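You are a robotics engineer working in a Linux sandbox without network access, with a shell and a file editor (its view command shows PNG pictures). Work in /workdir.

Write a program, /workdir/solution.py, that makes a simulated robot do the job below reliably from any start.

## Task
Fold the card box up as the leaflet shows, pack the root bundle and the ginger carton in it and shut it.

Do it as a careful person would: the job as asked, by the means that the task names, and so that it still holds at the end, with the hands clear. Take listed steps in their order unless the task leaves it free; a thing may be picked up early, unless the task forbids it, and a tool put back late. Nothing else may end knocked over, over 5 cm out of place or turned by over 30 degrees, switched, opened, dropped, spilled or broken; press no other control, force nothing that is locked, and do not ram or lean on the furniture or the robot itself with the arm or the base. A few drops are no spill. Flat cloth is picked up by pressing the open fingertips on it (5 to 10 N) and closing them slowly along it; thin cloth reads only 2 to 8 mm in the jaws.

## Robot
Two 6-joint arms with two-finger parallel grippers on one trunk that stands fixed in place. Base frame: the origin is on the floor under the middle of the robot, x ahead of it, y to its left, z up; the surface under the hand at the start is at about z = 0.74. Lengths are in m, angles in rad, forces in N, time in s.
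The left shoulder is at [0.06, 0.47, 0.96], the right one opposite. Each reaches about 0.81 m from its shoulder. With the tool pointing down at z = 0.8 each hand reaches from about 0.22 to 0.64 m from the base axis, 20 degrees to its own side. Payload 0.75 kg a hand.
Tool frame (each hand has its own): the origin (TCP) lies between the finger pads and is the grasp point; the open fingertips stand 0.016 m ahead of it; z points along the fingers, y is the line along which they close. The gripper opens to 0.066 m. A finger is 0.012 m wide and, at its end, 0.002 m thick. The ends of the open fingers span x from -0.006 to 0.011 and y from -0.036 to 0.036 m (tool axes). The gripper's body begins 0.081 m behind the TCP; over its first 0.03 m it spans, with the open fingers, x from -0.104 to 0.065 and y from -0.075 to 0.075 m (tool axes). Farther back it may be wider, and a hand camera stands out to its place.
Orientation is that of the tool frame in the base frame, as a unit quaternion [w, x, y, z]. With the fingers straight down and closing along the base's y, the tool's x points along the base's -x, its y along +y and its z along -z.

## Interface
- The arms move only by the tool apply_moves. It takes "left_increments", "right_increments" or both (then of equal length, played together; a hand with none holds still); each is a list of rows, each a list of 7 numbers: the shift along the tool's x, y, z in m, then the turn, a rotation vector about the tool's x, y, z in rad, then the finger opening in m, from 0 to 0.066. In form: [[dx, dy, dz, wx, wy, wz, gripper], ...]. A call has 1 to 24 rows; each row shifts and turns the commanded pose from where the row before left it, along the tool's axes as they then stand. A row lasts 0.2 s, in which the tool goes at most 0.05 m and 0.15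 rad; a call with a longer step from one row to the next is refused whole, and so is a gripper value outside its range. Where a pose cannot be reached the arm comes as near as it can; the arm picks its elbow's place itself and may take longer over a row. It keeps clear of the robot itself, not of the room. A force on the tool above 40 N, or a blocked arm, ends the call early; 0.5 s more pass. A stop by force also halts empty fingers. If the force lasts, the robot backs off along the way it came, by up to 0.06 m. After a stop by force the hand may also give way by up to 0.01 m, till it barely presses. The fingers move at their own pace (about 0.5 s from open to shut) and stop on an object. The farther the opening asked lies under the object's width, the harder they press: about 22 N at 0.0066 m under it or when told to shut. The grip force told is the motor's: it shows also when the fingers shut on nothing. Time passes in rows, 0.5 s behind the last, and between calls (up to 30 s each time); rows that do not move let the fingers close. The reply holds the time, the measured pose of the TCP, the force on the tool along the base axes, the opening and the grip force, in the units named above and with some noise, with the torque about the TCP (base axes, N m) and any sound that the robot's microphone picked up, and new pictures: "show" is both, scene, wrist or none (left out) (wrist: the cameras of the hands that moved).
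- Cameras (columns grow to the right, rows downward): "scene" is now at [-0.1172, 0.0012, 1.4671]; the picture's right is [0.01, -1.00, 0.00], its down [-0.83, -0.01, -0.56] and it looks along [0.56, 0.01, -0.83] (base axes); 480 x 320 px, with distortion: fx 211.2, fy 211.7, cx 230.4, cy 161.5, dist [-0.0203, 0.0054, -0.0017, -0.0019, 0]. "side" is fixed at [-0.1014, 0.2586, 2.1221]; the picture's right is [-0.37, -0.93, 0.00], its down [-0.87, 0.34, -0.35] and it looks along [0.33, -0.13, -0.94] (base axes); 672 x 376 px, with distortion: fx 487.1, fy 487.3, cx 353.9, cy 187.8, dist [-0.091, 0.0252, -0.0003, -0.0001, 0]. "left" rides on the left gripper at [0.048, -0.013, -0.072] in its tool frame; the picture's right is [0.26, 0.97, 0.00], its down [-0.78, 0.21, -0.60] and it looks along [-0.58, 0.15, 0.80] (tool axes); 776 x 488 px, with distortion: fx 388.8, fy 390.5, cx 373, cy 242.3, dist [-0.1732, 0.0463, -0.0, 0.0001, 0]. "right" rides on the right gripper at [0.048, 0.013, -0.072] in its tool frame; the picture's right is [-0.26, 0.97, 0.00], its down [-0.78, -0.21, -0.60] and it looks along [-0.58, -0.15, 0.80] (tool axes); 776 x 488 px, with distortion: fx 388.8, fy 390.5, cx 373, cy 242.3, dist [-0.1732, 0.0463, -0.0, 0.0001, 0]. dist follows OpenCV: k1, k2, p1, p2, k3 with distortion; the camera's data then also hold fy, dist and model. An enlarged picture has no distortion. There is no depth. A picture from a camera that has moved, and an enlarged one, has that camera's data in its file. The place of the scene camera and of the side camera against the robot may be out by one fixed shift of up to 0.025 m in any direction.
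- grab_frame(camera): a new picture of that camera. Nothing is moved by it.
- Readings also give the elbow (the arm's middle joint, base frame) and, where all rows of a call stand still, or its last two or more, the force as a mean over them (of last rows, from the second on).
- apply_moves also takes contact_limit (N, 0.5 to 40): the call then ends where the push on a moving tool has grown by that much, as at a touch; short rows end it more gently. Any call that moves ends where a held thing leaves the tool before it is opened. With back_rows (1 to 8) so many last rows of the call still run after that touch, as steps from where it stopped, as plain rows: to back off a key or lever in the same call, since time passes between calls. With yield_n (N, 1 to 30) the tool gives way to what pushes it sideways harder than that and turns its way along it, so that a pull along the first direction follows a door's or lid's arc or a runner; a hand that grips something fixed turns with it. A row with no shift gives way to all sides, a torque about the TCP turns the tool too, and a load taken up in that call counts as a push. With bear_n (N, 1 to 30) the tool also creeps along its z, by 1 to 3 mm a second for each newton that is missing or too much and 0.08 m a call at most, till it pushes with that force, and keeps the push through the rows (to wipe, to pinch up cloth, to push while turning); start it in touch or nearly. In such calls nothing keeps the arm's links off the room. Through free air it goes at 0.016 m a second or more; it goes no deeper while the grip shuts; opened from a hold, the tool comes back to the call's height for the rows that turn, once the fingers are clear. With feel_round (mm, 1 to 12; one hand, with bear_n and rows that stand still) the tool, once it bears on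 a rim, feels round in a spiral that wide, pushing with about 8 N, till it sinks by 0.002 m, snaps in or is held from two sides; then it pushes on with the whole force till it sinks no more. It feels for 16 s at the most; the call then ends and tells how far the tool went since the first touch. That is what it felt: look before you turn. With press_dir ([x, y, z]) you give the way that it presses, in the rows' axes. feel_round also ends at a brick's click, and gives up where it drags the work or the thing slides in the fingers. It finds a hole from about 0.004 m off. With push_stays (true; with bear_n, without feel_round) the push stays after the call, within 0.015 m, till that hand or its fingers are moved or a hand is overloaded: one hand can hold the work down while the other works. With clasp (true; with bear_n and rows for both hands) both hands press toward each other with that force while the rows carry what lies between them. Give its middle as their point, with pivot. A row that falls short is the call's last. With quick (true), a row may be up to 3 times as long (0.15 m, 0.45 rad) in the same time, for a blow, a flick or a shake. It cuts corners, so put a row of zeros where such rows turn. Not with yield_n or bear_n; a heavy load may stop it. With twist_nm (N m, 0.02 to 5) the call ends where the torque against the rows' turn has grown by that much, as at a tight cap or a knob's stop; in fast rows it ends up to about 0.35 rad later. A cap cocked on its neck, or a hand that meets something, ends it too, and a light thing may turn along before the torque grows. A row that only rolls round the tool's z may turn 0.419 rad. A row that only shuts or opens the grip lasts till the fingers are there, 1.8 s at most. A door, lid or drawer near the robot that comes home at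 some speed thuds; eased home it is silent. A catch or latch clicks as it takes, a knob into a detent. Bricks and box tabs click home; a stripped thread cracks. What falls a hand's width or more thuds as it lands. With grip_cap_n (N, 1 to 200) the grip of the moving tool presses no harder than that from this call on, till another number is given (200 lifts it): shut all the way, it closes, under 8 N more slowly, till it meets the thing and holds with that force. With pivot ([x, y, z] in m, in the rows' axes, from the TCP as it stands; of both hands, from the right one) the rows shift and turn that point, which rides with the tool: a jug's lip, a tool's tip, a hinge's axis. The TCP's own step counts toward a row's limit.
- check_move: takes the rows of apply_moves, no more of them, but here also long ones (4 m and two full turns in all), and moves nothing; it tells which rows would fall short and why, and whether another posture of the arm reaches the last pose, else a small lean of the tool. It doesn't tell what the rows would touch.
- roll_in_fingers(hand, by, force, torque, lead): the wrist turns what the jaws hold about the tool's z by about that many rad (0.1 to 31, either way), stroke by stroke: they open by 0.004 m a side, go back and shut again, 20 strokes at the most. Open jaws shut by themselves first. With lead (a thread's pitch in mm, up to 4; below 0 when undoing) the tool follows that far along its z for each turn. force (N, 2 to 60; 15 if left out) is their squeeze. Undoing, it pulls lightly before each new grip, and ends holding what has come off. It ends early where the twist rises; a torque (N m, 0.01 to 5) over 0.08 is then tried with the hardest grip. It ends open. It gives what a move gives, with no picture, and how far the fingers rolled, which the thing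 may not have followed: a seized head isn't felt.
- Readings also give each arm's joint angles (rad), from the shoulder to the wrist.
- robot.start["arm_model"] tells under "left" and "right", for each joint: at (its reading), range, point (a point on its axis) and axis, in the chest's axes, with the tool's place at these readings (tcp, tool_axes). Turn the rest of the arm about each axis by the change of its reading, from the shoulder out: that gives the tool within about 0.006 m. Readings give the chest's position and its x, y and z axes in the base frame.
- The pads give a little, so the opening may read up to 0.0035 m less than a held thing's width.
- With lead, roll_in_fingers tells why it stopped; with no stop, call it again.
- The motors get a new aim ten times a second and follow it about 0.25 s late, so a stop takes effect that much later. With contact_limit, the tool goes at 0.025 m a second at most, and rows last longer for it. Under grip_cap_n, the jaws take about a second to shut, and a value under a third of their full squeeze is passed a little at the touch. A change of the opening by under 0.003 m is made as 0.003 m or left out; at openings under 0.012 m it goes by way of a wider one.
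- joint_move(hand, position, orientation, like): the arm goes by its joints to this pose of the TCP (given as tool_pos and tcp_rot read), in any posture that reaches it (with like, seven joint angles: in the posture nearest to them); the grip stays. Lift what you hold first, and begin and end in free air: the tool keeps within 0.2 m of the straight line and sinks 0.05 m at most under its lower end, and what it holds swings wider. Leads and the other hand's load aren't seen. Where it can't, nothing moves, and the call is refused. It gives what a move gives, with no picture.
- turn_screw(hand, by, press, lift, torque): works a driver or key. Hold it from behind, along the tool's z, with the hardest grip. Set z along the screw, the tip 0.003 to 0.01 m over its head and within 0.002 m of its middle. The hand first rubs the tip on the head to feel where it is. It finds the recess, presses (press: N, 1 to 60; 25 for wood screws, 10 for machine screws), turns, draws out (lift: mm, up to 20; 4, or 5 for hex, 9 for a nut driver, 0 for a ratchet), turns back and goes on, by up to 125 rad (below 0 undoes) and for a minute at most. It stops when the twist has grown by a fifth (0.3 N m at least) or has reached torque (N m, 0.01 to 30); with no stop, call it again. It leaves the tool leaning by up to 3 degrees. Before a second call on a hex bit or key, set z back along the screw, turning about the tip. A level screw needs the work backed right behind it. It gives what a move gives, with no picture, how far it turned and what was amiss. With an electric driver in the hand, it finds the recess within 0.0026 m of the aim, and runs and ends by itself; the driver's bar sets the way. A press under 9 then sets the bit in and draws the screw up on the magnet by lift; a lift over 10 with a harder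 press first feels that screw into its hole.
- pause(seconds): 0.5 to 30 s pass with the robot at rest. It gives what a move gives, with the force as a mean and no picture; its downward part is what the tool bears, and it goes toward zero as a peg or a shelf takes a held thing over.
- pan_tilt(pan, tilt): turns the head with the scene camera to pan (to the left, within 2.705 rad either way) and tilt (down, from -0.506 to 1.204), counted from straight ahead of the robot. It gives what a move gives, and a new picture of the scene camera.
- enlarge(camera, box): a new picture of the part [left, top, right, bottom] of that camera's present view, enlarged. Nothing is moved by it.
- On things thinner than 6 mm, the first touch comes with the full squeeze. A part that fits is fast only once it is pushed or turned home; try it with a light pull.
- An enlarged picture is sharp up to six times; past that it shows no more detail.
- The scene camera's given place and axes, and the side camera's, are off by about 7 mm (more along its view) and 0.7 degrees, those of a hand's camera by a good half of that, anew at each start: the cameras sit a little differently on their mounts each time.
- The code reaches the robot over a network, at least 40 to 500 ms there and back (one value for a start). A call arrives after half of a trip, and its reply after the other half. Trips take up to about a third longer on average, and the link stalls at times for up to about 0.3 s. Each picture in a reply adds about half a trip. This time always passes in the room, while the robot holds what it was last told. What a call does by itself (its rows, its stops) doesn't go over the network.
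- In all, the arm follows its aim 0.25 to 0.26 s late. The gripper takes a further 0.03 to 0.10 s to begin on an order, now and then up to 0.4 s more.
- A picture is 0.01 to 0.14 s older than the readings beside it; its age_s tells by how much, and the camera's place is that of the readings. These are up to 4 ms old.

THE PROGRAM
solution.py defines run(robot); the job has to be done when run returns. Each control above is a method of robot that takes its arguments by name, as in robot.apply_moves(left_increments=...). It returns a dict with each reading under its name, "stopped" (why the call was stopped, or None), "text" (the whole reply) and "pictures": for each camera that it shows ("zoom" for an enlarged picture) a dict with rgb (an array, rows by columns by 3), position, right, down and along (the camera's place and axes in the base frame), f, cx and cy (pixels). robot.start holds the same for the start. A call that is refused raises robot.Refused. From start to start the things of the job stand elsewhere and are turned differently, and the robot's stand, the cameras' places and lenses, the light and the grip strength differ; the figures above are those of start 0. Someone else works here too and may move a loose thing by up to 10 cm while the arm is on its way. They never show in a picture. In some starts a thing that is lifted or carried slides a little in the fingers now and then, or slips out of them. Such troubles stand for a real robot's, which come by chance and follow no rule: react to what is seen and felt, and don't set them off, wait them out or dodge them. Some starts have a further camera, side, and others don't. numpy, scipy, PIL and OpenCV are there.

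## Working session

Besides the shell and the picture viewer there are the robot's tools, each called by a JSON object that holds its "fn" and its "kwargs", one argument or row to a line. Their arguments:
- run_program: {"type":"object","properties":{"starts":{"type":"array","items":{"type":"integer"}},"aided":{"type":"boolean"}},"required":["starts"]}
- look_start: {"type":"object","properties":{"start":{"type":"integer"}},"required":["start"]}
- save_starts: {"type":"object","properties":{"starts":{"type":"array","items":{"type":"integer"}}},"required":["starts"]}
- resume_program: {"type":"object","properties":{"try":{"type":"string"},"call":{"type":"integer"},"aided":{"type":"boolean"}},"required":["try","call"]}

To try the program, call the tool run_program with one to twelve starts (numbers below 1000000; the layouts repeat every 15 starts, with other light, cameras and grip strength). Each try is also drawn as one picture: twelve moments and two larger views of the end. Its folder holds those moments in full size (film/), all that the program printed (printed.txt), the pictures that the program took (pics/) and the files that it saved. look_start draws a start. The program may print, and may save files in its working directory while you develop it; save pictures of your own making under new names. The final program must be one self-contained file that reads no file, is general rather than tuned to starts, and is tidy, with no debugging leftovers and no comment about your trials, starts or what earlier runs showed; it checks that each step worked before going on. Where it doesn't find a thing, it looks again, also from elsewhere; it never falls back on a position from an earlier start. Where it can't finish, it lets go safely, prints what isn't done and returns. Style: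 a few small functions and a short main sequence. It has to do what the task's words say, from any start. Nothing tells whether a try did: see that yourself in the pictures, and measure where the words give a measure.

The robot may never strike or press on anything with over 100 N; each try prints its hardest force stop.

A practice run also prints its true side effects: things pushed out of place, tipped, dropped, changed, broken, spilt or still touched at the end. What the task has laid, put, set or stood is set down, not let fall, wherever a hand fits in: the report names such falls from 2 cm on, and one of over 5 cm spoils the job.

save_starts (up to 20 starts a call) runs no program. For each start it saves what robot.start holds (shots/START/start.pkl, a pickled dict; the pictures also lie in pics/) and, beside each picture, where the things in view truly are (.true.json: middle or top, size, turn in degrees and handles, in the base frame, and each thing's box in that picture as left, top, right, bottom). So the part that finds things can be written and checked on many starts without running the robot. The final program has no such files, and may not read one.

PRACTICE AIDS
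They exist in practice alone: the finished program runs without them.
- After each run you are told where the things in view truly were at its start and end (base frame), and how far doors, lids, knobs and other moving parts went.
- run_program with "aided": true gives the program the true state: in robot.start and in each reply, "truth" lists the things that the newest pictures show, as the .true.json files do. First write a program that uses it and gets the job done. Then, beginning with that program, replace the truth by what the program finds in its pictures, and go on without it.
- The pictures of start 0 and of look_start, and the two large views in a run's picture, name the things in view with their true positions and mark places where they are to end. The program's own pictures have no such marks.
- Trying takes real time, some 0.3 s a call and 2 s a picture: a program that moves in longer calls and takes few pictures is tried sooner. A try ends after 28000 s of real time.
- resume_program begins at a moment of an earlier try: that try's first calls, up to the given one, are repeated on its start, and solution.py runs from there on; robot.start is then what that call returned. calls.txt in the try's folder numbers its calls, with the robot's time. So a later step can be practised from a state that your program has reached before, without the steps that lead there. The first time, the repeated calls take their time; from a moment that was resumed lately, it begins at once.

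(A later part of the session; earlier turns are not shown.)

{"fn": "run_program", "kwargs": {
  "starts": [1,2,4,6,7,9,11,12,13,14,18,23],
  "aided": true
}}

```text
start 1: the program ran to its end; ended at 1179 s after 463 calls; force stops 0; side effects: none; picture: runs/049_start1/film.png
truly, at the start (base frame, m): card box middle [0.344, -0.172, 0.741], turned -18.0 degrees; root bundle middle [0.353, 0.226, 0.751], turned -121.0 degrees; card box inside top [0.345, -0.171, 0.743], turned -18.0 degrees; ginger carton middle [0.346, -0.404, 0.75], turned 20.0 degrees; card box left lid wing middle [0.321, 0.045, 0.741], turned to 0.0 degrees (shut 90.0, open 0.0); card box lid middle [0.405, 0.014, 0.741], turned to 0.0 degrees (shut 90.0, open 0.0); card box lid flap middle [0.434, 0.1, 0.741], turned to 0.0 degrees (shut 90.0, open 0.0); card box left back ear middle [0.28, -0.046, 0.741], turned to 0.0 degrees (shut 90.0, open 0.0); card box back wall middle [0.376, -0.077, 0.741], turned to -0.0 degrees (shut 90.0, open 0.0); card box right front ear middle [0.408, -0.301, 0.741], turned to -0.0 degrees (shut 90.0, open 0.0); card box inner wall middle [0.296, -0.32, 0.741], turned to 0.0 degrees (shut 90.0, open 0.0); card box right lid wing middle [0.492, -0.011, 0.741], turned to 0.0 degrees (shut 90.0, open 0.0); card box wall top middle [0.304, -0.294, 0.741], turned to -0.0 degrees (shut 90.0, open 0.0); card box front wall middle [0.313, -0.268, 0.741], turned to -0.0 degrees (shut 90.0, open 0.0); card box right back ear middle [0.471, -0.108, 0.741], turned to 0.0 degrees (shut 90.0, open 0.0); card box left side middle [0.249, -0.141, 0.741], turned to -0.0 degrees (shut 90.0, open 0.0)
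truly, at the end (base frame, m): card box middle [0.446, 0.0, 0.741], turned 89.0 degrees; root bundle middle [0.441, 0.031, 0.754], turned -3.0 degrees; card box inside top [0.444, 0.001, 0.743], turned 89.0 degrees; ginger carton middle [0.433, -0.033, 0.753], turned -5.0 degrees
truly, parts that move: card box left lid wing turns from 90 (shut) to 0 (open) degrees: 0 at the start, -0.1 to 106.3 on the way, 87.8 at the end; card box lid turns from 90 (shut) to 0 (open) degrees: 0 at the start, -0.7 to 92.4 on the way, 92.4 at the end; card box lid flap turns from 90 (shut) to 0 (open) degrees: 0 at the start, 0 to 164.3 on the way, 98.9 at the end; card box left back ear turns from 90 (shut) to 0 (open) degrees: 0 at the start, -14.4 to 148.3 on the way, 90 at the end; card box back wall turns from 90 (shut) to 0 (open) degrees: -0 at the start, -1.7 to 90.5 on the way, 90.5 at the end; card box right front ear turns from 90 (shut) to 0 (open) degrees: -0 at the start, -18.6 to 151.5 on the way, 89.6 at the end; card box inner wall turns from 90 (shut) to 0 (open) degrees: 0 at the start, 0 to 108 on the way, 96.5 at the end; card box right lid wing turns from 90 (shut) to 0 (open) degrees: 0 at the start, 0 to 105.6 on the way, 87.8 at the end
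The box is folded, packed and shut.

start 2: the program ran to its end; ended at 1131 s after 478 calls; force stops 0; side effects: none; picture: runs/049_start2/film.png
truly, at the start (base frame, m): card box middle [0.499, 0.013, 0.741], turned 9.0 degrees; root bundle middle [0.47, 0.422, 0.751], turned -89.0 degrees; card box inside top [0.499, 0.015, 0.743], turned 9.0 degrees; ginger carton middle [0.331, -0.305, 0.75], turned 144.0 degrees; card box left lid wing middle [0.377, 0.195, 0.741], turned to 0.0 degrees (shut 90.0, open 0.0); card box left back ear middle [0.383, 0.096, 0.741], turned to 0.0 degrees (shut 90.0, open 0.0); card box left front ear middle [0.416, -0.104, 0.741], turned to -0.0 degrees (shut 90.0, open 0.0); card box lid middle [0.467, 0.207, 0.741], turned to 0.0 degrees (shut 90.0, open 0.0); card box left side middle [0.4, -0.003, 0.741], turned to -0.0 degrees (shut 90.0, open 0.0); card box back wall middle [0.482, 0.112, 0.741], turned to -0.0 degrees (shut 90.0, open 0.0); card box lid flap middle [0.452, 0.296, 0.741], turned to 0.0 degrees (shut 90.0, open 0.0); card box front wall middle [0.515, -0.086, 0.741], turned to -0.0 degrees (shut 90.0, open 0.0); card box wall top middle [0.52, -0.113, 0.741], turned to -0.0 degrees (shut 90.0, open 0.0); card box inner wall middle [0.524, -0.14, 0.741], turned to 0.0 degrees (shut 90.0, open 0.0); card box right lid wing middle [0.556, 0.224, 0.741], turned to 0.0 degrees (shut 90.0, open 0.0); card box right back ear middle [0.582, 0.128, 0.741], turned to 0.0 degrees (shut 90.0, open 0.0)
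truly, at the end (base frame, m): card box middle [0.441, -0.002, 0.741], turned 90.0 degrees; root bundle middle [0.439, 0.027, 0.754], turned -1.0 degrees; card box inside top [0.44, -0.002, 0.743], turned 90.0 degrees; ginger carton middle [0.434, -0.038, 0.753], turned 180.0 degrees
truly, parts that move: card box left lid wing turns from 90 (shut) to 0 (open) degrees: 0 at the start, 0 to 105.2 on the way, 87.8 at the end; card box left back ear turns from 90 (shut) to 0 (open) degrees: 0 at the start, -14.6 to 148.9 on the way, 90 at the end; card box left front ear turns from 90 (shut) to 0 (open) degrees: -0 at the start, -14.6 to 150.6 on the way, 89.6 at the end; card box lid turns from 90 (shut) to 0 (open) degrees: 0 at the start, -0.8 to 92.5 on the way, 92.5 at the end; card box left side turns from 90 (shut) to 0 (open) degrees: -0 at the start, -0.1 to 141.5 on the way, 89.5 at the end; card box back wall turns from 90 (shut) to 0 (open) degrees: -0 at the start, -1.9 to 90.5 on the way, 90.5 at the end; card box lid flap turns from 90 (shut) to 0 (open) degrees: 0 at the start, 0 to 168.9 on the way, 101.4 at the end; card box front wall turns from 90 (shut) to 0 (open) degrees: -0 at the start, -0 to 91 on the way, 89.5 at the end
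The box is folded, packed and shut.

start 4: the program ran to its end; ended at 1103 s after 497 calls; force stops 0; side effects: none; picture: runs/049_start4/film.png
truly, at the start (base frame, m): card box middle [0.39, -0.046, 0.741], turned 149.0 degrees; root bundle middle [0.448, 0.329, 0.751], turned -25.0 degrees; card box inside top [0.39, -0.047, 0.743], turned 149.0 degrees; ginger carton middle [0.389, -0.373, 0.75], turned 39.0 degrees; card box right front ear middle [0.358, 0.094, 0.741], turned to -0.0 degrees (shut 90.0, open 0.0); card box inner wall middle [0.471, 0.087, 0.741], turned to 0.0 degrees (shut 90.0, open 0.0); card box wall top middle [0.457, 0.064, 0.741], turned to -0.0 degrees (shut 90.0, open 0.0); card box front wall middle [0.443, 0.04, 0.741], turned to -0.0 degrees (shut 90.0, open 0.0); card box left lid wing middle [0.364, -0.263, 0.741], turned to 0.0 degrees (shut 90.0, open 0.0); card box left back ear middle [0.424, -0.184, 0.741], turned to 0.0 degrees (shut 90.0, open 0.0); card box right side middle [0.304, 0.006, 0.741], turned to -0.0 degrees (shut 90.0, open 0.0); card box lid middle [0.289, -0.214, 0.741], turned to 0.0 degrees (shut 90.0, open 0.0); card box back wall middle [0.338, -0.132, 0.741], turned to -0.0 degrees (shut 90.0, open 0.0); card box left front ear middle [0.53, -0.011, 0.741], turned to -0.0 degrees (shut 90.0, open 0.0); card box left side middle [0.477, -0.098, 0.741], turned to -0.0 degrees (shut 90.0, open 0.0); card box lid flap middle [0.242, -0.291, 0.741], turned to 0.0 degrees (shut 90.0, open 0.0)
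truly, at the end (base frame, m): card box middle [0.442, -0.011, 0.741], turned 89.0 degrees; root bundle middle [0.434, 0.023, 0.754], turned -2.0 degrees; card box inside top [0.44, -0.011, 0.743], turned 89.0 degrees; ginger carton middle [0.434, -0.04, 0.753], turned 1.0 degrees
truly, parts that move: card box right front ear turns from 90 (shut) to 0 (open) degrees: -0 at the start, -23.7 to 146.6 on the way, 89.6 at the end; card box inner wall turns from 90 (shut) to 0 (open) degrees: 0 at the start, 0 to 107.6 on the way, 97.9 at the end; card box wall top turns from 90 (shut) to 0 (open) degrees: -0 at the start, -0.2 to 98.9 on the way, 81.2 at the end; card box front wall turns from 90 (shut) to 0 (open) degrees: -0 at the start, -0.8 to 90.8 on the way, 89.5 at the end; card box left lid wing turns from 90 (shut) to 0 (open) degrees: 0 at the start, 0 to 108.1 on the way, 87.8 at the end; card box left back ear turns from 90 (shut) to 0 (open) degrees: 0 at the start, -20.5 to 149.2 on the way, 90 at the end; card box right side turns from 90 (shut) to 0 (open) degrees: -0 at the start, -0.1 to 144.6 on the way, 90.4 at the end; card box lid turns from 90 (shut) to 0 (open) degrees: 0 at the start, -0.9 to 92.7 on the way, 92.7 at the end
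The box is folded, packed and shut.

start 6: the program ran to its end; ended at 994 s after 437 calls; force stops 0; side effects: none; picture: runs/049_start6/film.png
truly, at the start (base frame, m): card box middle [0.327, 0.07, 0.741], turned -150.0 degrees; root bundle middle [0.342, 0.496, 0.751], turned -3.0 degrees; card box inside top [0.328, 0.068, 0.743], turned -150.0 degrees; ginger carton middle [0.462, -0.283, 0.75], turned 165.0 degrees; card box back wall middle [0.378, -0.017, 0.741], turned to -0.0 degrees (shut 90.0, open 0.0); card box right back ear middle [0.291, -0.067, 0.741], turned to 0.0 degrees (shut 90.0, open 0.0); card box right lid wing middle [0.349, -0.148, 0.741], turned to 0.0 degrees (shut 90.0, open 0.0); card box lid middle [0.426, -0.1, 0.741], turned to 0.0 degrees (shut 90.0, open 0.0); box leaflet middle [0.643, 0.408, 0.873], turned -93.0 degrees; card box right side middle [0.24, 0.019, 0.741], turned to -0.0 degrees (shut 90.0, open 0.0); card box left back ear middle [0.464, 0.033, 0.741], turned to 0.0 degrees (shut 90.0, open 0.0); card box left lid wing middle [0.505, -0.057, 0.741], turned to 0.0 degrees (shut 90.0, open 0.0); card box lid flap middle [0.471, -0.179, 0.741], turned to 0.0 degrees (shut 90.0, open 0.0); card box left side middle [0.414, 0.12, 0.741], turned to -0.0 degrees (shut 90.0, open 0.0); card box left front ear middle [0.363, 0.209, 0.741], turned to -0.0 degrees (shut 90.0, open 0.0); card box front wall middle [0.276, 0.157, 0.741], turned to -0.0 degrees (shut 90.0, open 0.0)
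truly, at the end (base frame, m): card box middle [0.44, -0.001, 0.741], turned 89.0 degrees; root bundle middle [0.434, 0.028, 0.754], turned -2.0 degrees; card box inside top [0.438, -0.001, 0.743], turned 89.0 degrees; ginger carton middle [0.429, -0.036, 0.753], turned 179.0 degrees; box leaflet middle [0.643, 0.408, 0.873], turned -93.0 degrees
truly, parts that move: card box back wall turns from 90 (shut) to 0 (open) degrees: -0 at the start, -2.1 to 90.5 on the way, 90.5 at the end; card box right back ear turns from 90 (shut) to 0 (open) degrees: 0 at the start, -23.6 to 148.2 on the way, 90 at the end; card box right lid wing turns from 90 (shut) to 0 (open) degrees: 0 at the start, 0 to 109.3 on the way, 87.7 at the end; card box lid turns from 90 (shut) to 0 (open) degrees: 0 at the start, -1 to 90.5 on the way, 90.5 at the end; card box right side turns from 90 (shut) to 0 (open) degrees: -0 at the start, -0 to 144.6 on the way, 89.2 at the end; card box left back ear turns from 90 (shut) to 0 (open) degrees: 0 at the start, -14.7 to 149.1 on the way, 90 at the end; card box left lid wing turns from 90 (shut) to 0 (open) degrees: 0 at the start, 0 to 95.6 on the way, 87.7 at the end; card box lid flap turns from 90 (shut) to 0 (open) degrees: 0 at the start, 0 to 171.9 on the way, 103 at the end
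The box is folded, packed and shut.

start 7: the program ran to its end; ended at 1068 s after 475 calls; force stops 0; side effects: none; picture: runs/049_start7/film.png
truly, at the start (base frame, m): card box middle [0.378, 0.09, 0.741], turned -145.0 degrees; root bundle middle [0.434, 0.338, 0.751], turned 115.0 degrees; card box inside top [0.379, 0.088, 0.743], turned -145.0 degrees; ginger carton middle [0.38, -0.385, 0.75], turned 174.0 degrees; card box front wall middle [0.32, 0.172, 0.741], turned to -0.0 degrees (shut 90.0, open 0.0); card box left front ear middle [0.401, 0.231, 0.741], turned to -0.0 degrees (shut 90.0, open 0.0); card box wall top middle [0.304, 0.194, 0.741], turned to -0.0 degrees (shut 90.0, open 0.0); card box left side middle [0.461, 0.148, 0.741], turned to -0.0 degrees (shut 90.0, open 0.0); card box inner wall middle [0.289, 0.216, 0.741], turned to 0.0 degrees (shut 90.0, open 0.0); card box right front ear middle [0.237, 0.115, 0.741], turned to -0.0 degrees (shut 90.0, open 0.0); card box right side middle [0.296, 0.031, 0.741], turned to -0.0 degrees (shut 90.0, open 0.0); card box back wall middle [0.437, 0.007, 0.741], turned to -0.0 degrees (shut 90.0, open 0.0); card box left back ear middle [0.518, 0.066, 0.741], turned to 0.0 degrees (shut 90.0, open 0.0); card box right back ear middle [0.354, -0.05, 0.741], turned to 0.0 degrees (shut 90.0, open 0.0); card box right lid wing middle [0.42, -0.125, 0.741], turned to 0.0 degrees (shut 90.0, open 0.0); card box lid middle [0.492, -0.071, 0.741], turned to 0.0 degrees (shut 90.0, open 0.0)
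truly, at the end (base frame, m): card box middle [0.436, -0.001, 0.741], turned 91.0 degrees; root bundle middle [0.43, 0.028, 0.754], turned -179.0 degrees; card box inside top [0.434, -0.001, 0.743], turned 91.0 degrees; ginger carton middle [0.428, -0.038, 0.753], turned -178.0 degrees
truly, parts that move: card box front wall turns from 90 (shut) to 0 (open) degrees: -0 at the start, -0.1 to 91.1 on the way, 89.5 at the end; card box left front ear turns from 90 (shut) to 0 (open) degrees: -0 at the start, -11 to 151.5 on the way, 89.6 at the end; card box wall top turns from 90 (shut) to 0 (open) degrees: -0 at the start, -0 to 98.9 on the way, 81.6 at the end; card box left side turns from 90 (shut) to 0 (open) degrees: -0 at the start, -0.1 to 139.8 on the way, 89.5 at the end; card box inner wall turns from 90 (shut) to 0 (open) degrees: 0 at the start, 0 to 105.9 on the way, 97.5 at the end; card box right front ear turns from 90 (shut) to 0 (open) degrees: -0 at the start, -14.8 to 151.4 on the way, 89.6 at the end; card box right side turns from 90 (shut) to 0 (open) degrees: -0 at the start, -0.1 to 141.6 on the way, 90 at the end; card box back wall turns from 90 (shut) to 0 (open) degrees: -0 at the start, -1.6 to 90.5 on the way, 90.5 at the end
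Trouble: the item is not in the right hand
The box is folded, packed and shut.

start 9: the program ran to its end; ended at 691 s after 287 calls; force stops 0; side effects: none; picture: runs/049_start9/film.png
truly, at the start (base frame, m): card box middle [0.373, -0.105, 0.741], turned -125.0 degrees; root bundle middle [0.403, 0.124, 0.751], turned 165.0 degrees; card box inside top [0.375, -0.106, 0.743], turned -125.0 degrees; ginger carton middle [0.374, -0.375, 0.75], turned -88.0 degrees; card box right back ear middle [0.397, -0.245, 0.741], turned to 0.0 degrees (shut 90.0, open 0.0); card box right side middle [0.315, -0.188, 0.741], turned to -0.0 degrees (shut 90.0, open 0.0); card box right lid wing middle [0.483, -0.295, 0.741], turned to 0.0 degrees (shut 90.0, open 0.0); card box back wall middle [0.456, -0.164, 0.741], turned to -0.0 degrees (shut 90.0, open 0.0); card box left front ear middle [0.348, 0.036, 0.741], turned to -0.0 degrees (shut 90.0, open 0.0); card box inner wall middle [0.247, -0.015, 0.741], turned to 0.0 degrees (shut 90.0, open 0.0); card box wall top middle [0.269, -0.031, 0.741], turned to -0.0 degrees (shut 90.0, open 0.0); card box lid middle [0.533, -0.219, 0.741], turned to 0.0 degrees (shut 90.0, open 0.0); card box front wall middle [0.291, -0.047, 0.741], turned to -0.0 degrees (shut 90.0, open 0.0); card box right front ear middle [0.232, -0.128, 0.741], turned to -0.0 degrees (shut 90.0, open 0.0); card box left side middle [0.432, -0.023, 0.741], turned to -0.0 degrees (shut 90.0, open 0.0); card box lid flap middle [0.607, -0.272, 0.741], turned to 0.0 degrees (shut 90.0, open 0.0)
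truly, at the end (base frame, m): card box middle [0.367, 0.253, 0.741], turned 178.0 degrees; root bundle middle [0.343, 0.488, 0.751], turned -147.0 degrees; card box inside top [0.367, 0.252, 0.743], turned 178.0 degrees; ginger carton middle [0.337, -0.491, 0.75], turned -109.0 degrees; card box inner wall middle [0.37, 0.337, 0.796], turned to 45.9 degrees (shut 90.0, open 0.0); card box wall top middle [0.37, 0.359, 0.782], turned to 56.3 degrees (shut 90.0, open 0.0); card box right front ear middle [0.32, 0.33, 0.768], turned to 85.7 degrees (shut 90.0, open 0.0); card box front wall middle [0.37, 0.345, 0.76], turned to 51.1 degrees (shut 90.0, open 0.0); card box left front ear middle [0.419, 0.327, 0.769], turned to 86.7 degrees (shut 90.0, open 0.0); card box right side middle [0.289, 0.256, 0.766], turned to 85.2 degrees (shut 90.0, open 0.0); card box left side middle [0.446, 0.251, 0.766], turned to 83.8 degrees (shut 90.0, open 0.0); card box right back ear middle [0.313, 0.181, 0.768], turned to 88.2 degrees (shut 90.0, open 0.0); card box left back ear middle [0.417, 0.178, 0.768], turned to 88.7 degrees (shut 90.0, open 0.0)
truly, parts that move: card box right back ear turns from 90 (shut) to 0 (open) degrees: 0 at the start, -16.9 to 149.3 on the way, 88.2 at the end; card box right side turns from 90 (shut) to 0 (open) degrees: -0 at the start, -0 to 142.1 on the way, 85.2 at the end; card box right lid wing turns from 90 (shut) to 0 (open) degrees: 0 at the start, 0 to 0.1 on the way, 0.1 at the end; card box back wall turns from 90 (shut) to 0 (open) degrees: -0 at the start, -1 to 5.3 on the way, 1.5 at the end; card box left front ear turns from 90 (shut) to 0 (open) degrees: -0 at the start, -11 to 151.6 on the way, 86.7 at the end; card box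 inner wall turns from 90 (shut) to 0 (open) degrees: 0 at the start, 0 to 84.7 on the way, 45.9 at the end; card box wall top turns from 90 (shut) to 0 (open) degrees: -0 at the start, -0 to 98.4 on the way, 56.3 at the end; card box lid turns from 90 (shut) to 0 (open) degrees: 0 at the start, -0.2 to 2.2 on the way, 2.2 at the end
Trouble: the right hand cannot reach [0.288 0.257 0.825]
Trouble: the right hand cannot reach [0.287 0.257 0.825]
Trouble: the right hand cannot reach [0.287 0.257 0.825]
Trouble: the right hand cannot reach [0.287 0.257 0.825]
Stopped, because the front wall does not lock. Not done: roll the front wall over; fold the lid's wings and flap; fold the back wall up; pack the root bundle and the ginger carton; shut the lid.

start 11: the program ran to its end; ended at 817 s after 346 calls; force stops 0; side effects: none; picture: runs/049_start11/film.png
truly, at the start (base frame, m): card box middle [0.377, 0.064, 0.741], turned 26.0 degrees; root bundle middle [0.38, 0.434, 0.751], turned -105.0 degrees; card box inside top [0.376, 0.066, 0.743], turned 26.0 degrees; ginger carton middle [0.513, -0.336, 0.75], turned -149.0 degrees; card box inner wall middle [0.444, -0.075, 0.741], turned to 0.0 degrees (shut 90.0, open 0.0); card box left front ear middle [0.331, -0.072, 0.741], turned to -0.0 degrees (shut 90.0, open 0.0); card box wall top middle [0.433, -0.051, 0.741], turned to -0.0 degrees (shut 90.0, open 0.0); card box front wall middle [0.421, -0.026, 0.741], turned to -0.0 degrees (shut 90.0, open 0.0); card box left side middle [0.286, 0.021, 0.741], turned to -0.0 degrees (shut 90.0, open 0.0); card box right front ear middle [0.512, 0.016, 0.741], turned to -0.0 degrees (shut 90.0, open 0.0); card box back wall middle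 [0.333, 0.155, 0.741], turned to -0.0 degrees (shut 90.0, open 0.0); card box lid middle [0.292, 0.241, 0.741], turned to 0.0 degrees (shut 90.0, open 0.0); card box left back ear middle [0.243, 0.111, 0.741], turned to 0.0 degrees (shut 90.0, open 0.0); card box left lid wing middle [0.209, 0.205, 0.741], turned to 0.0 degrees (shut 90.0, open 0.0); card box right side middle [0.468, 0.108, 0.741], turned to -0.0 degrees (shut 90.0, open 0.0); card box right back ear middle [0.424, 0.198, 0.741], turned to 0.0 degrees (shut 90.0, open 0.0)
truly, at the end (base frame, m): card box middle [0.277, 0.494, 0.757], turned -175.0 degrees; root bundle middle [0.341, 0.489, 0.751], turned -95.0 degrees; card box inside top [0.277, 0.492, 0.758], turned -175.0 degrees; ginger carton middle [0.332, -0.491, 0.75], turned -169.0 degrees; card box inner wall middle [0.263, 0.576, 0.812], turned to 46.0 degrees (shut 90.0, open 0.0); card box wall top middle [0.263, 0.599, 0.798], turned to 56.6 degrees (shut 90.0, open 0.0); card box left side middle [0.352, 0.5, 0.791], turned to 85.2 degrees (shut 90.0, open 0.0); card box left front ear middle [0.316, 0.572, 0.791], turned to 86.0 degrees (shut 90.0, open 0.0); card box left back ear middle [0.331, 0.424, 0.789], turned to 89.0 degrees (shut 90.0, open 0.0); card box right front ear middle [0.22, 0.565, 0.777], turned to 84.8 degrees (shut 90.0, open 0.0); card box front wall middle [0.267, 0.585, 0.777], turned to 50.7 degrees (shut 90.0, open 0.0); card box right side middle [0.197, 0.487, 0.771], turned to 86.9 degrees (shut 90.0, open 0.0); card box right back ear middle [0.23, 0.416, 0.775], turned to 89.2 degrees (shut 90.0, open 0.0); card box back wall middle [0.286, 0.393, 0.756], turned to -0.0 degrees (shut 90.0, open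 0.0); card box lid middle [0.293, 0.298, 0.756], turned to 0.6 degrees (shut 90.0, open 0.0); card box left lid wing middle [0.383, 0.303, 0.768], turned to 0.2 degrees (shut 90.0, open 0.0)
truly, parts that move: card box inner wall turns from 90 (shut) to 0 (open) degrees: 0 at the start, 0 to 84.9 on the way, 46 at the end; card box left front ear turns from 90 (shut) to 0 (open) degrees: -0 at the start, -17.7 to 151.1 on the way, 86 at the end; card box wall top turns from 90 (shut) to 0 (open) degrees: -0 at the start, -0.3 to 98.8 on the way, 56.6 at the end; card box front wall turns from 90 (shut) to 0 (open) degrees: -0 at the start, -0 to 90.9 on the way, 50.7 at the end; card box left side turns from 90 (shut) to 0 (open) degrees: -0 at the start, -0 to 142.4 on the way, 85.2 at the end; card box right front ear turns from 90 (shut) to 0 (open) degrees: -0 at the start, -26.1 to 146.6 on the way, 84.8 at the end; card box back wall turns from 90 (shut) to 0 (open) degrees: -0 at the start, -0.7 to 5.8 on the way, -0 at the end; card box lid turns from 90 (shut) to 0 (open) degrees: 0 at the start, -0.1 to 1.3 on the way, 0.6 at the end
Stopped, because the box is not to be seen as it should be. Not done: roll the front wall over; fold the lid's wings and flap; fold the back wall up; pack the root bundle and the ginger carton; shut t

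start 12: the program ran to its end; ended at 976 s after 438 calls; force stops 0; side effects: none; picture: runs/049_start12/film.png
truly, at the start (base frame, m): card box middle [0.343, -0.003, 0.741], turned -110.0 degrees; root bundle middle [0.362, 0.239, 0.751], turned -68.0 degrees; card box inside top [0.344, -0.003, 0.743], turned -110.0 degrees; ginger carton middle [0.372, -0.256, 0.75], turned -83.0 degrees; card box left side middle [0.378, 0.091, 0.741], turned to -0.0 degrees (shut 90.0, open 0.0); card box left front ear middle [0.282, 0.127, 0.741], turned to -0.0 degrees (shut 90.0, open 0.0); card box left back ear middle [0.472, 0.056, 0.741], turned to 0.0 degrees (shut 90.0, open 0.0); card box front wall middle [0.248, 0.032, 0.741], turned to -0.0 degrees (shut 90.0, open 0.0); card box wall top middle [0.223, 0.042, 0.741], turned to -0.0 degrees (shut 90.0, open 0.0); card box inner wall middle [0.197, 0.051, 0.741], turned to 0.0 degrees (shut 90.0, open 0.0); card box right side middle [0.308, -0.097, 0.741], turned to -0.0 degrees (shut 90.0, open 0.0); card box back wall middle [0.437, -0.038, 0.741], turned to -0.0 degrees (shut 90.0, open 0.0); card box right back ear middle [0.402, -0.132, 0.741], turned to 0.0 degrees (shut 90.0, open 0.0); card box left lid wing middle [0.561, 0.012, 0.741], turned to 0.0 degrees (shut 90.0, open 0.0); card box right front ear middle [0.212, -0.061, 0.741], turned to -0.0 degrees (shut 90.0, open 0.0); card box right lid wing middle [0.498, -0.157, 0.741], turned to 0.0 degrees (shut 90.0, open 0.0)
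truly, at the end (base frame, m): card box middle [0.439, 0.005, 0.741], turned 90.0 degrees; root bundle middle [0.434, 0.033, 0.754], turned -2.0 degrees; card box inside top [0.437, 0.005, 0.743], turned 90.0 degrees; ginger carton middle [0.431, -0.034, 0.753], turned -179.0 degrees
truly, parts that move: card box left side turns from 90 (shut) to 0 (open) degrees: -0 at the start, -0 to 141.8 on the way, 89.3 at the end; card box left front ear turns from 90 (shut) to 0 (open) degrees: -0 at the start, -15.9 to 151.7 on the way, 89.8 at the end; card box left back ear turns from 90 (shut) to 0 (open) degrees: 0 at the start, -15.8 to 148.8 on the way, 90 at the end; card box front wall turns from 90 (shut) to 0 (open) degrees: -0 at the start, -1.2 to 90.8 on the way, 89.5 at the end; card box wall top turns from 90 (shut) to 0 (open) degrees: -0 at the start, -0 to 98.8 on the way, 81.8 at the end; card box inner wall turns from 90 (shut) to 0 (open) degrees: 0 at the start, 0 to 109 on the way, 97.2 at the end; card box right side turns from 90 (shut) to 0 (open) degrees: -0 at the start, -0 to 143 on the way, 89.3 at the end; card box back wall turns from 90 (shut) to 0 (open) degrees: -0 at the start, -1.2 to 90.5 on the way, 90.5 at the end
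The box is folded, packed and shut.

start 13: the program ran to its end; ended at 1092 s after 502 calls; force stops 0; side effects: none; picture: runs/049_start13/film.png
truly, at the start (base frame, m): card box middle [0.285, 0.094, 0.741], turned -97.0 degrees; root bundle middle [0.488, 0.332, 0.751], turned 52.0 degrees; card box inside top [0.287, 0.093, 0.743], turned -97.0 degrees; ginger carton middle [0.369, -0.083, 0.75], turned -7.0 degrees; card box left back ear middle [0.397, 0.181, 0.741], turned to 0.0 degrees (shut 90.0, open 0.0); card box left lid wing middle [0.494, 0.16, 0.741], turned to 0.0 degrees (shut 90.0, open 0.0); card box left side middle [0.297, 0.194, 0.741], turned to -0.0 degrees (shut 90.0, open 0.0); box leaflet middle [0.706, 0.438, 0.873], turned -90.0 degrees; card box right side middle [0.273, -0.006, 0.741], turned to -0.0 degrees (shut 90.0, open 0.0); card box back wall middle [0.385, 0.082, 0.741], turned to -0.0 degrees (shut 90.0, open 0.0); card box right back ear middle [0.373, -0.018, 0.741], turned to 0.0 degrees (shut 90.0, open 0.0); card box lid middle [0.48, 0.07, 0.741], turned to 0.0 degrees (shut 90.0, open 0.0); card box front wall middle [0.185, 0.106, 0.741], turned to -0.0 degrees (shut 90.0, open 0.0); card box left front ear middle [0.196, 0.206, 0.741], turned to -0.0 degrees (shut 90.0, open 0.0); card box lid flap middle [0.57, 0.059, 0.741], turned to 0.0 degrees (shut 90.0, open 0.0); card box right lid wing middle [0.472, -0.02, 0.741], turned to 0.0 degrees (shut 90.0, open 0.0)
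truly, at the end (base frame, m): card box middle [0.432, -0.006, 0.741], turned 89.0 degrees; root bundle middle [0.426, 0.026, 0.754], turned -1.0 degrees; card box inside top [0.431, -0.006, 0.743], turned 89.0 degrees; ginger carton middle [0.424, -0.037, 0.753], turned -1.0 degrees
truly, parts that move: card box left back ear turns from 90 (shut) to 0 (open) degrees: 0 at the start, -17 to 148 on the way, 90 at the end; card box left lid wing turns from 90 (shut) to 0 (open) degrees: 0 at the start, 0 to 100.3 on the way, 87.8 at the end; card box left side turns from 90 (shut) to 0 (open) degrees: -0 at the start, -0 to 142.2 on the way, 89.5 at the end; card box right side turns from 90 (shut) to 0 (open) degrees: -0 at the start, -0 to 144.2 on the way, 89.5 at the end; card box back wall turns from 90 (shut) to 0 (open) degrees: -0 at the start, -2.6 to 90.5 on the way, 90.5 at the end; card box right back ear turns from 90 (shut) to 0 (open) degrees: 0 at the start, -22.6 to 150.4 on the way, 90 at the end; card box lid turns from 90 (shut) to 0 (open) degrees: 0 at the start, -1.5 to 92.7 on the way, 92.7 at the end; card box front wall turns from 90 (shut) to 0 (open) degrees: -0 at the start, -0 to 90.8 on the way, 89.5 at the end
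The box is folded, packed and shut.

start 14: the program ran to its end; ended at 1020 s after 458 calls; force stops 0; side effects: none; picture: runs/049_start14/film.png
truly, at the start (base frame, m): card box middle [0.401, 0.038, 0.741], turned 8.0 degrees; root bundle middle [0.316, 0.432, 0.751], turned -160.0 degrees; card box inside top [0.401, 0.039, 0.743], turned 8.0 degrees; ginger carton middle [0.449, -0.339, 0.75], turned -29.0 degrees; box leaflet middle [0.6, 0.38, 0.873], turned -81.0 degrees; card box right lid wing middle [0.462, 0.248, 0.741], turned to 0.0 degrees (shut 90.0, open 0.0); card box lid flap middle [0.361, 0.322, 0.741], turned to 0.0 degrees (shut 90.0, open 0.0); card box lid middle [0.374, 0.232, 0.741], turned to 0.0 degrees (shut 90.0, open 0.0); card box right back ear middle [0.487, 0.151, 0.741], turned to 0.0 degrees (shut 90.0, open 0.0); card box left front ear middle [0.316, -0.078, 0.741], turned to -0.0 degrees (shut 90.0, open 0.0); card box inner wall middle [0.423, -0.116, 0.741], turned to 0.0 degrees (shut 90.0, open 0.0); card box wall top middle [0.419, -0.089, 0.741], turned to -0.0 degrees (shut 90.0, open 0.0); card box front wall middle [0.416, -0.062, 0.741], turned to -0.0 degrees (shut 90.0, open 0.0); card box back wall middle [0.387, 0.137, 0.741], turned to -0.0 degrees (shut 90.0, open 0.0); card box left lid wing middle [0.284, 0.222, 0.741], turned to 0.0 degrees (shut 90.0, open 0.0); card box left side middle [0.302, 0.023, 0.741], turned to -0.0 degrees (shut 90.0, open 0.0)
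truly, at the end (base frame, m): card box middle [0.436, 0.001, 0.741], turned 90.0 degrees; root bundle middle [0.431, 0.031, 0.754], turned -180.0 degrees; card box inside top [0.434, 0.001, 0.743], turned 90.0 degrees; ginger carton middle [0.428, -0.036, 0.753], turned 2.0 degrees; box leaflet middle [0.648, 0.39, 0.873], turned -70.0 degrees
truly, parts that move: card box right lid wing turns from 90 (shut) to 0 (open) degrees: 0 at the start, 0 to 105.8 on the way, 87.8 at the end; card box lid flap turns from 90 (shut) to 0 (open) degrees: 0 at the start, 0 to 172 on the way, 103.2 at the end; card box lid turns from 90 (shut) to 0 (open) degrees: 0 at the start, -1.2 to 90.7 on the way, 90.7 at the end; card box right back ear turns from 90 (shut) to 0 (open) degrees: 0 at the start, -13.2 to 147.8 on the way, 89.9 at the end; card box left front ear turns from 90 (shut) to 0 (open) degrees: -0 at the start, -20 to 149.4 on the way, 89.6 at the end; card box inner wall turns from 90 (shut) to 0 (open) degrees: 0 at the start, 0 to 106.3 on the way, 96.8 at the end; card box wall top turns from 90 (shut) to 0 (open) degrees: -0 at the start, -0.1 to 98.7 on the way, 82.3 at the end; card box front wall turns from 90 (shut) to 0 (open) degrees: -0 at the start, -0.6 to 90.8 on the way, 89.5 at the end
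The box is folded, packed and shut.

start 18: the program ran to its end; ended at 1028 s after 455 calls; force stops 0; side effects: none; picture: runs/049_start18/film.png
truly, at the start (base frame, m): card box middle [0.312, -0.005, 0.741], turned -72.0 degrees; root bundle middle [0.394, 0.244, 0.751], turned -130.0 degrees; card box inside top [0.313, -0.005, 0.743], turned -72.0 degrees; ginger carton middle [0.518, -0.225, 0.75], turned 176.0 degrees; card box left back ear middle [0.376, 0.121, 0.741], turned to 0.0 degrees (shut 90.0, open 0.0); card box left side middle [0.281, 0.09, 0.741], turned to -0.0 degrees (shut 90.0, open 0.0); card box back wall middle [0.407, 0.025, 0.741], turned to -0.0 degrees (shut 90.0, open 0.0); card box left lid wing middle [0.474, 0.142, 0.741], turned to 0.0 degrees (shut 90.0, open 0.0); card box left front ear middle [0.183, 0.059, 0.741], turned to -0.0 degrees (shut 90.0, open 0.0); card box lid middle [0.498, 0.055, 0.741], turned to 0.0 degrees (shut 90.0, open 0.0); card box front wall middle [0.216, -0.036, 0.741], turned to -0.0 degrees (shut 90.0, open 0.0); card box wall top middle [0.19, -0.045, 0.741], turned to -0.0 degrees (shut 90.0, open 0.0); card box right back ear middle [0.438, -0.07, 0.741], turned to 0.0 degrees (shut 90.0, open 0.0); card box right side middle [0.342, -0.101, 0.741], turned to -0.0 degrees (shut 90.0, open 0.0); card box inner wall middle [0.164, -0.053, 0.741], turned to 0.0 degrees (shut 90.0, open 0.0); card box right lid wing middle [0.529, -0.03, 0.741], turned to 0.0 degrees (shut 90.0, open 0.0)
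truly, at the end (base frame, m): card box middle [0.444, 0.0, 0.741], turned 91.0 degrees; root bundle middle [0.438, 0.031, 0.754], turned 180.0 degrees; card box inside top [0.442, 0.0, 0.743], turned 91.0 degrees; ginger carton middle [0.432, -0.032, 0.753], turned -179.0 degrees; box leaflet middle [0.654, 0.437, 0.873], turned -86.0 degrees
truly, parts that move: card box left back ear turns from 90 (shut) to 0 (open) degrees: 0 at the start, -14.5 to 150.9 on the way, 90 at the end; card box left side turns from 90 (shut) to 0 (open) degrees: -0 at the start, -0 to 141.5 on the way, 89.5 at the end; card box back wall turns from 90 (shut) to 0 (open) degrees: -0 at the start, -2.6 to 90.5 on the way, 90.5 at the end; card box left lid wing turns from 90 (shut) to 0 (open) degrees: 0 at the start, 0 to 106.4 on the way, 87.8 at the end; card box left front ear turns from 90 (shut) to 0 (open) degrees: -0 at the start, -14.5 to 151.6 on the way, 89.6 at the end; card box lid turns from 90 (shut) to 0 (open) degrees: 0 at the start, -1.3 to 92.7 on the way, 92.7 at the end; card box front wall turns from 90 (shut) to 0 (open) degrees: -0 at the start, -0 to 90.9 on the way, 89.5 at the end; card box wall top turns from 90 (shut) to 0 (open) degrees: -0 at the start, -0 to 98.6 on the way, 80.5 at the end
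The box is folded, packed and shut.

start 23: the program ran to its end; ended at 696 s after 298 calls; force stops 0; side effects: none; picture: runs/049_start23/film.png
truly, at the start (base frame, m): card box middle [0.403, 0.006, 0.741], turned -164.0 degrees; root bundle middle [0.356, 0.323, 0.751], turned -51.0 degrees; card box inside top [0.403, 0.004, 0.743], turned -164.0 degrees; ginger carton middle [0.388, -0.432, 0.75], turned 76.0 degrees; card box right back ear middle [0.334, -0.118, 0.741], turned to 0.0 degrees (shut 90.0, open 0.0); card box right lid wing middle [0.371, -0.211, 0.741], turned to 0.0 degrees (shut 90.0, open 0.0); card box back wall middle [0.431, -0.091, 0.741], turned to -0.0 degrees (shut 90.0, open 0.0); card box right side middle [0.306, -0.022, 0.741], turned to -0.0 degrees (shut 90.0, open 0.0); card box lid middle [0.457, -0.183, 0.741], turned to 0.0 degrees (shut 90.0, open 0.0); card box inner wall middle [0.36, 0.155, 0.741], turned to 0.0 degrees (shut 90.0, open 0.0); card box wall top middle [0.367, 0.129, 0.741], turned to -0.0 degrees (shut 90.0, open 0.0); card box front wall middle [0.375, 0.103, 0.741], turned to -0.0 degrees (shut 90.0, open 0.0); card box right front ear middle [0.278, 0.076, 0.741], turned to -0.0 degrees (shut 90.0, open 0.0); card box lid flap middle [0.482, -0.27, 0.741], turned to 0.0 degrees (shut 90.0, open 0.0); card box left back ear middle [0.527, -0.063, 0.741], turned to 0.0 degrees (shut 90.0, open 0.0); card box left front ear middle [0.471, 0.132, 0.741], turned to -0.0 degrees (shut 90.0, open 0.0)
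truly, at the end (base frame, m): card box middle [0.269, 0.449, 0.756], turned -174.0 degrees; root bundle middle [0.341, 0.49, 0.751], turned -20.0 degrees; card box inside top [0.269, 0.447, 0.758], turned -174.0 degrees; ginger carton middle [0.347, -0.488, 0.75], turned 66.0 degrees; card box inner wall middle [0.254, 0.529, 0.815], turned to 44.3 degrees (shut 90.0, open 0.0); card box wall top middle [0.253, 0.551, 0.802], turned to 56.9 degrees (shut 90.0, open 0.0); card box left front ear middle [0.307, 0.527, 0.791], turned to 86.6 degrees (shut 90.0, open 0.0); card box front wall middle [0.257, 0.539, 0.779], turned to 51.4 degrees (shut 90.0, open 0.0); card box left side middle [0.345, 0.456, 0.789], turned to 84.5 degrees (shut 90.0, open 0.0); card box right front ear middle [0.21, 0.517, 0.78], turned to 85.6 degrees (shut 90.0, open 0.0); card box right side middle [0.19, 0.439, 0.772], turned to 87.8 degrees (shut 90.0, open 0.0); card box left back ear middle [0.326, 0.38, 0.785], turned to 87.8 degrees (shut 90.0, open 0.0); card box right back ear middle [0.225, 0.368, 0.773], turned to 87.4 degrees (shut 90.0, open 0.0); card box back wall middle [0.28, 0.349, 0.753], turned to 1.3 degrees (shut 90.0, open 0.0); card box lid middle [0.291, 0.254, 0.752], turned to 1.1 degrees (shut 90.0, open 0.0); card box left lid wing middle [0.38, 0.261, 0.762], turned to 0.2 degrees (shut 90.0, open 0.0)
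truly, parts that move: card box right back ear turns from 90 (shut) to 0 (open) degrees: 0 at the start, -28.5 to 148 on the way, 87.4 at the end; card box right lid wing turns from 90 (shut) to 0 (open) degrees: 0 at the start, -0.1 to 1.4 on the way, 1.4 at the end; card box back wall turns from 90 (shut) to 0 (open) degrees: -0 at the start, -0.9 to 5.5 on the way, 1.3 at the end; card box right side turns from 90 (shut) to 0 (open) degrees: -0 at the start, -0 to 146.9 on the way, 87.8 at the end; card box lid turns from 90 (shut) to 0 (open) degrees: 0 at the start, -0.1 to 3 on the way, 1.1 at the end; card box inner wall turns from 90 (shut) to 0 (open) degrees: 0 at the start, 0 to 82.7 on the way, 44.3 at the end; card box wall top turns from 90 (shut) to 0 (open) degrees: -0 at the start, -0 to 98.5 on the way, 56.9 at the end; card box front wall turns from 90 (shut) to 0 (open) degrees: -0 at the start, -0.1 to 90.7 on the way, 51.4 at the end
Stopped, because the box is not to be seen as it should be. Not done: roll the front wall over; fold the lid's wings and flap; fold the back wall up; pack the root bundle and the ginger carton; shut t
```

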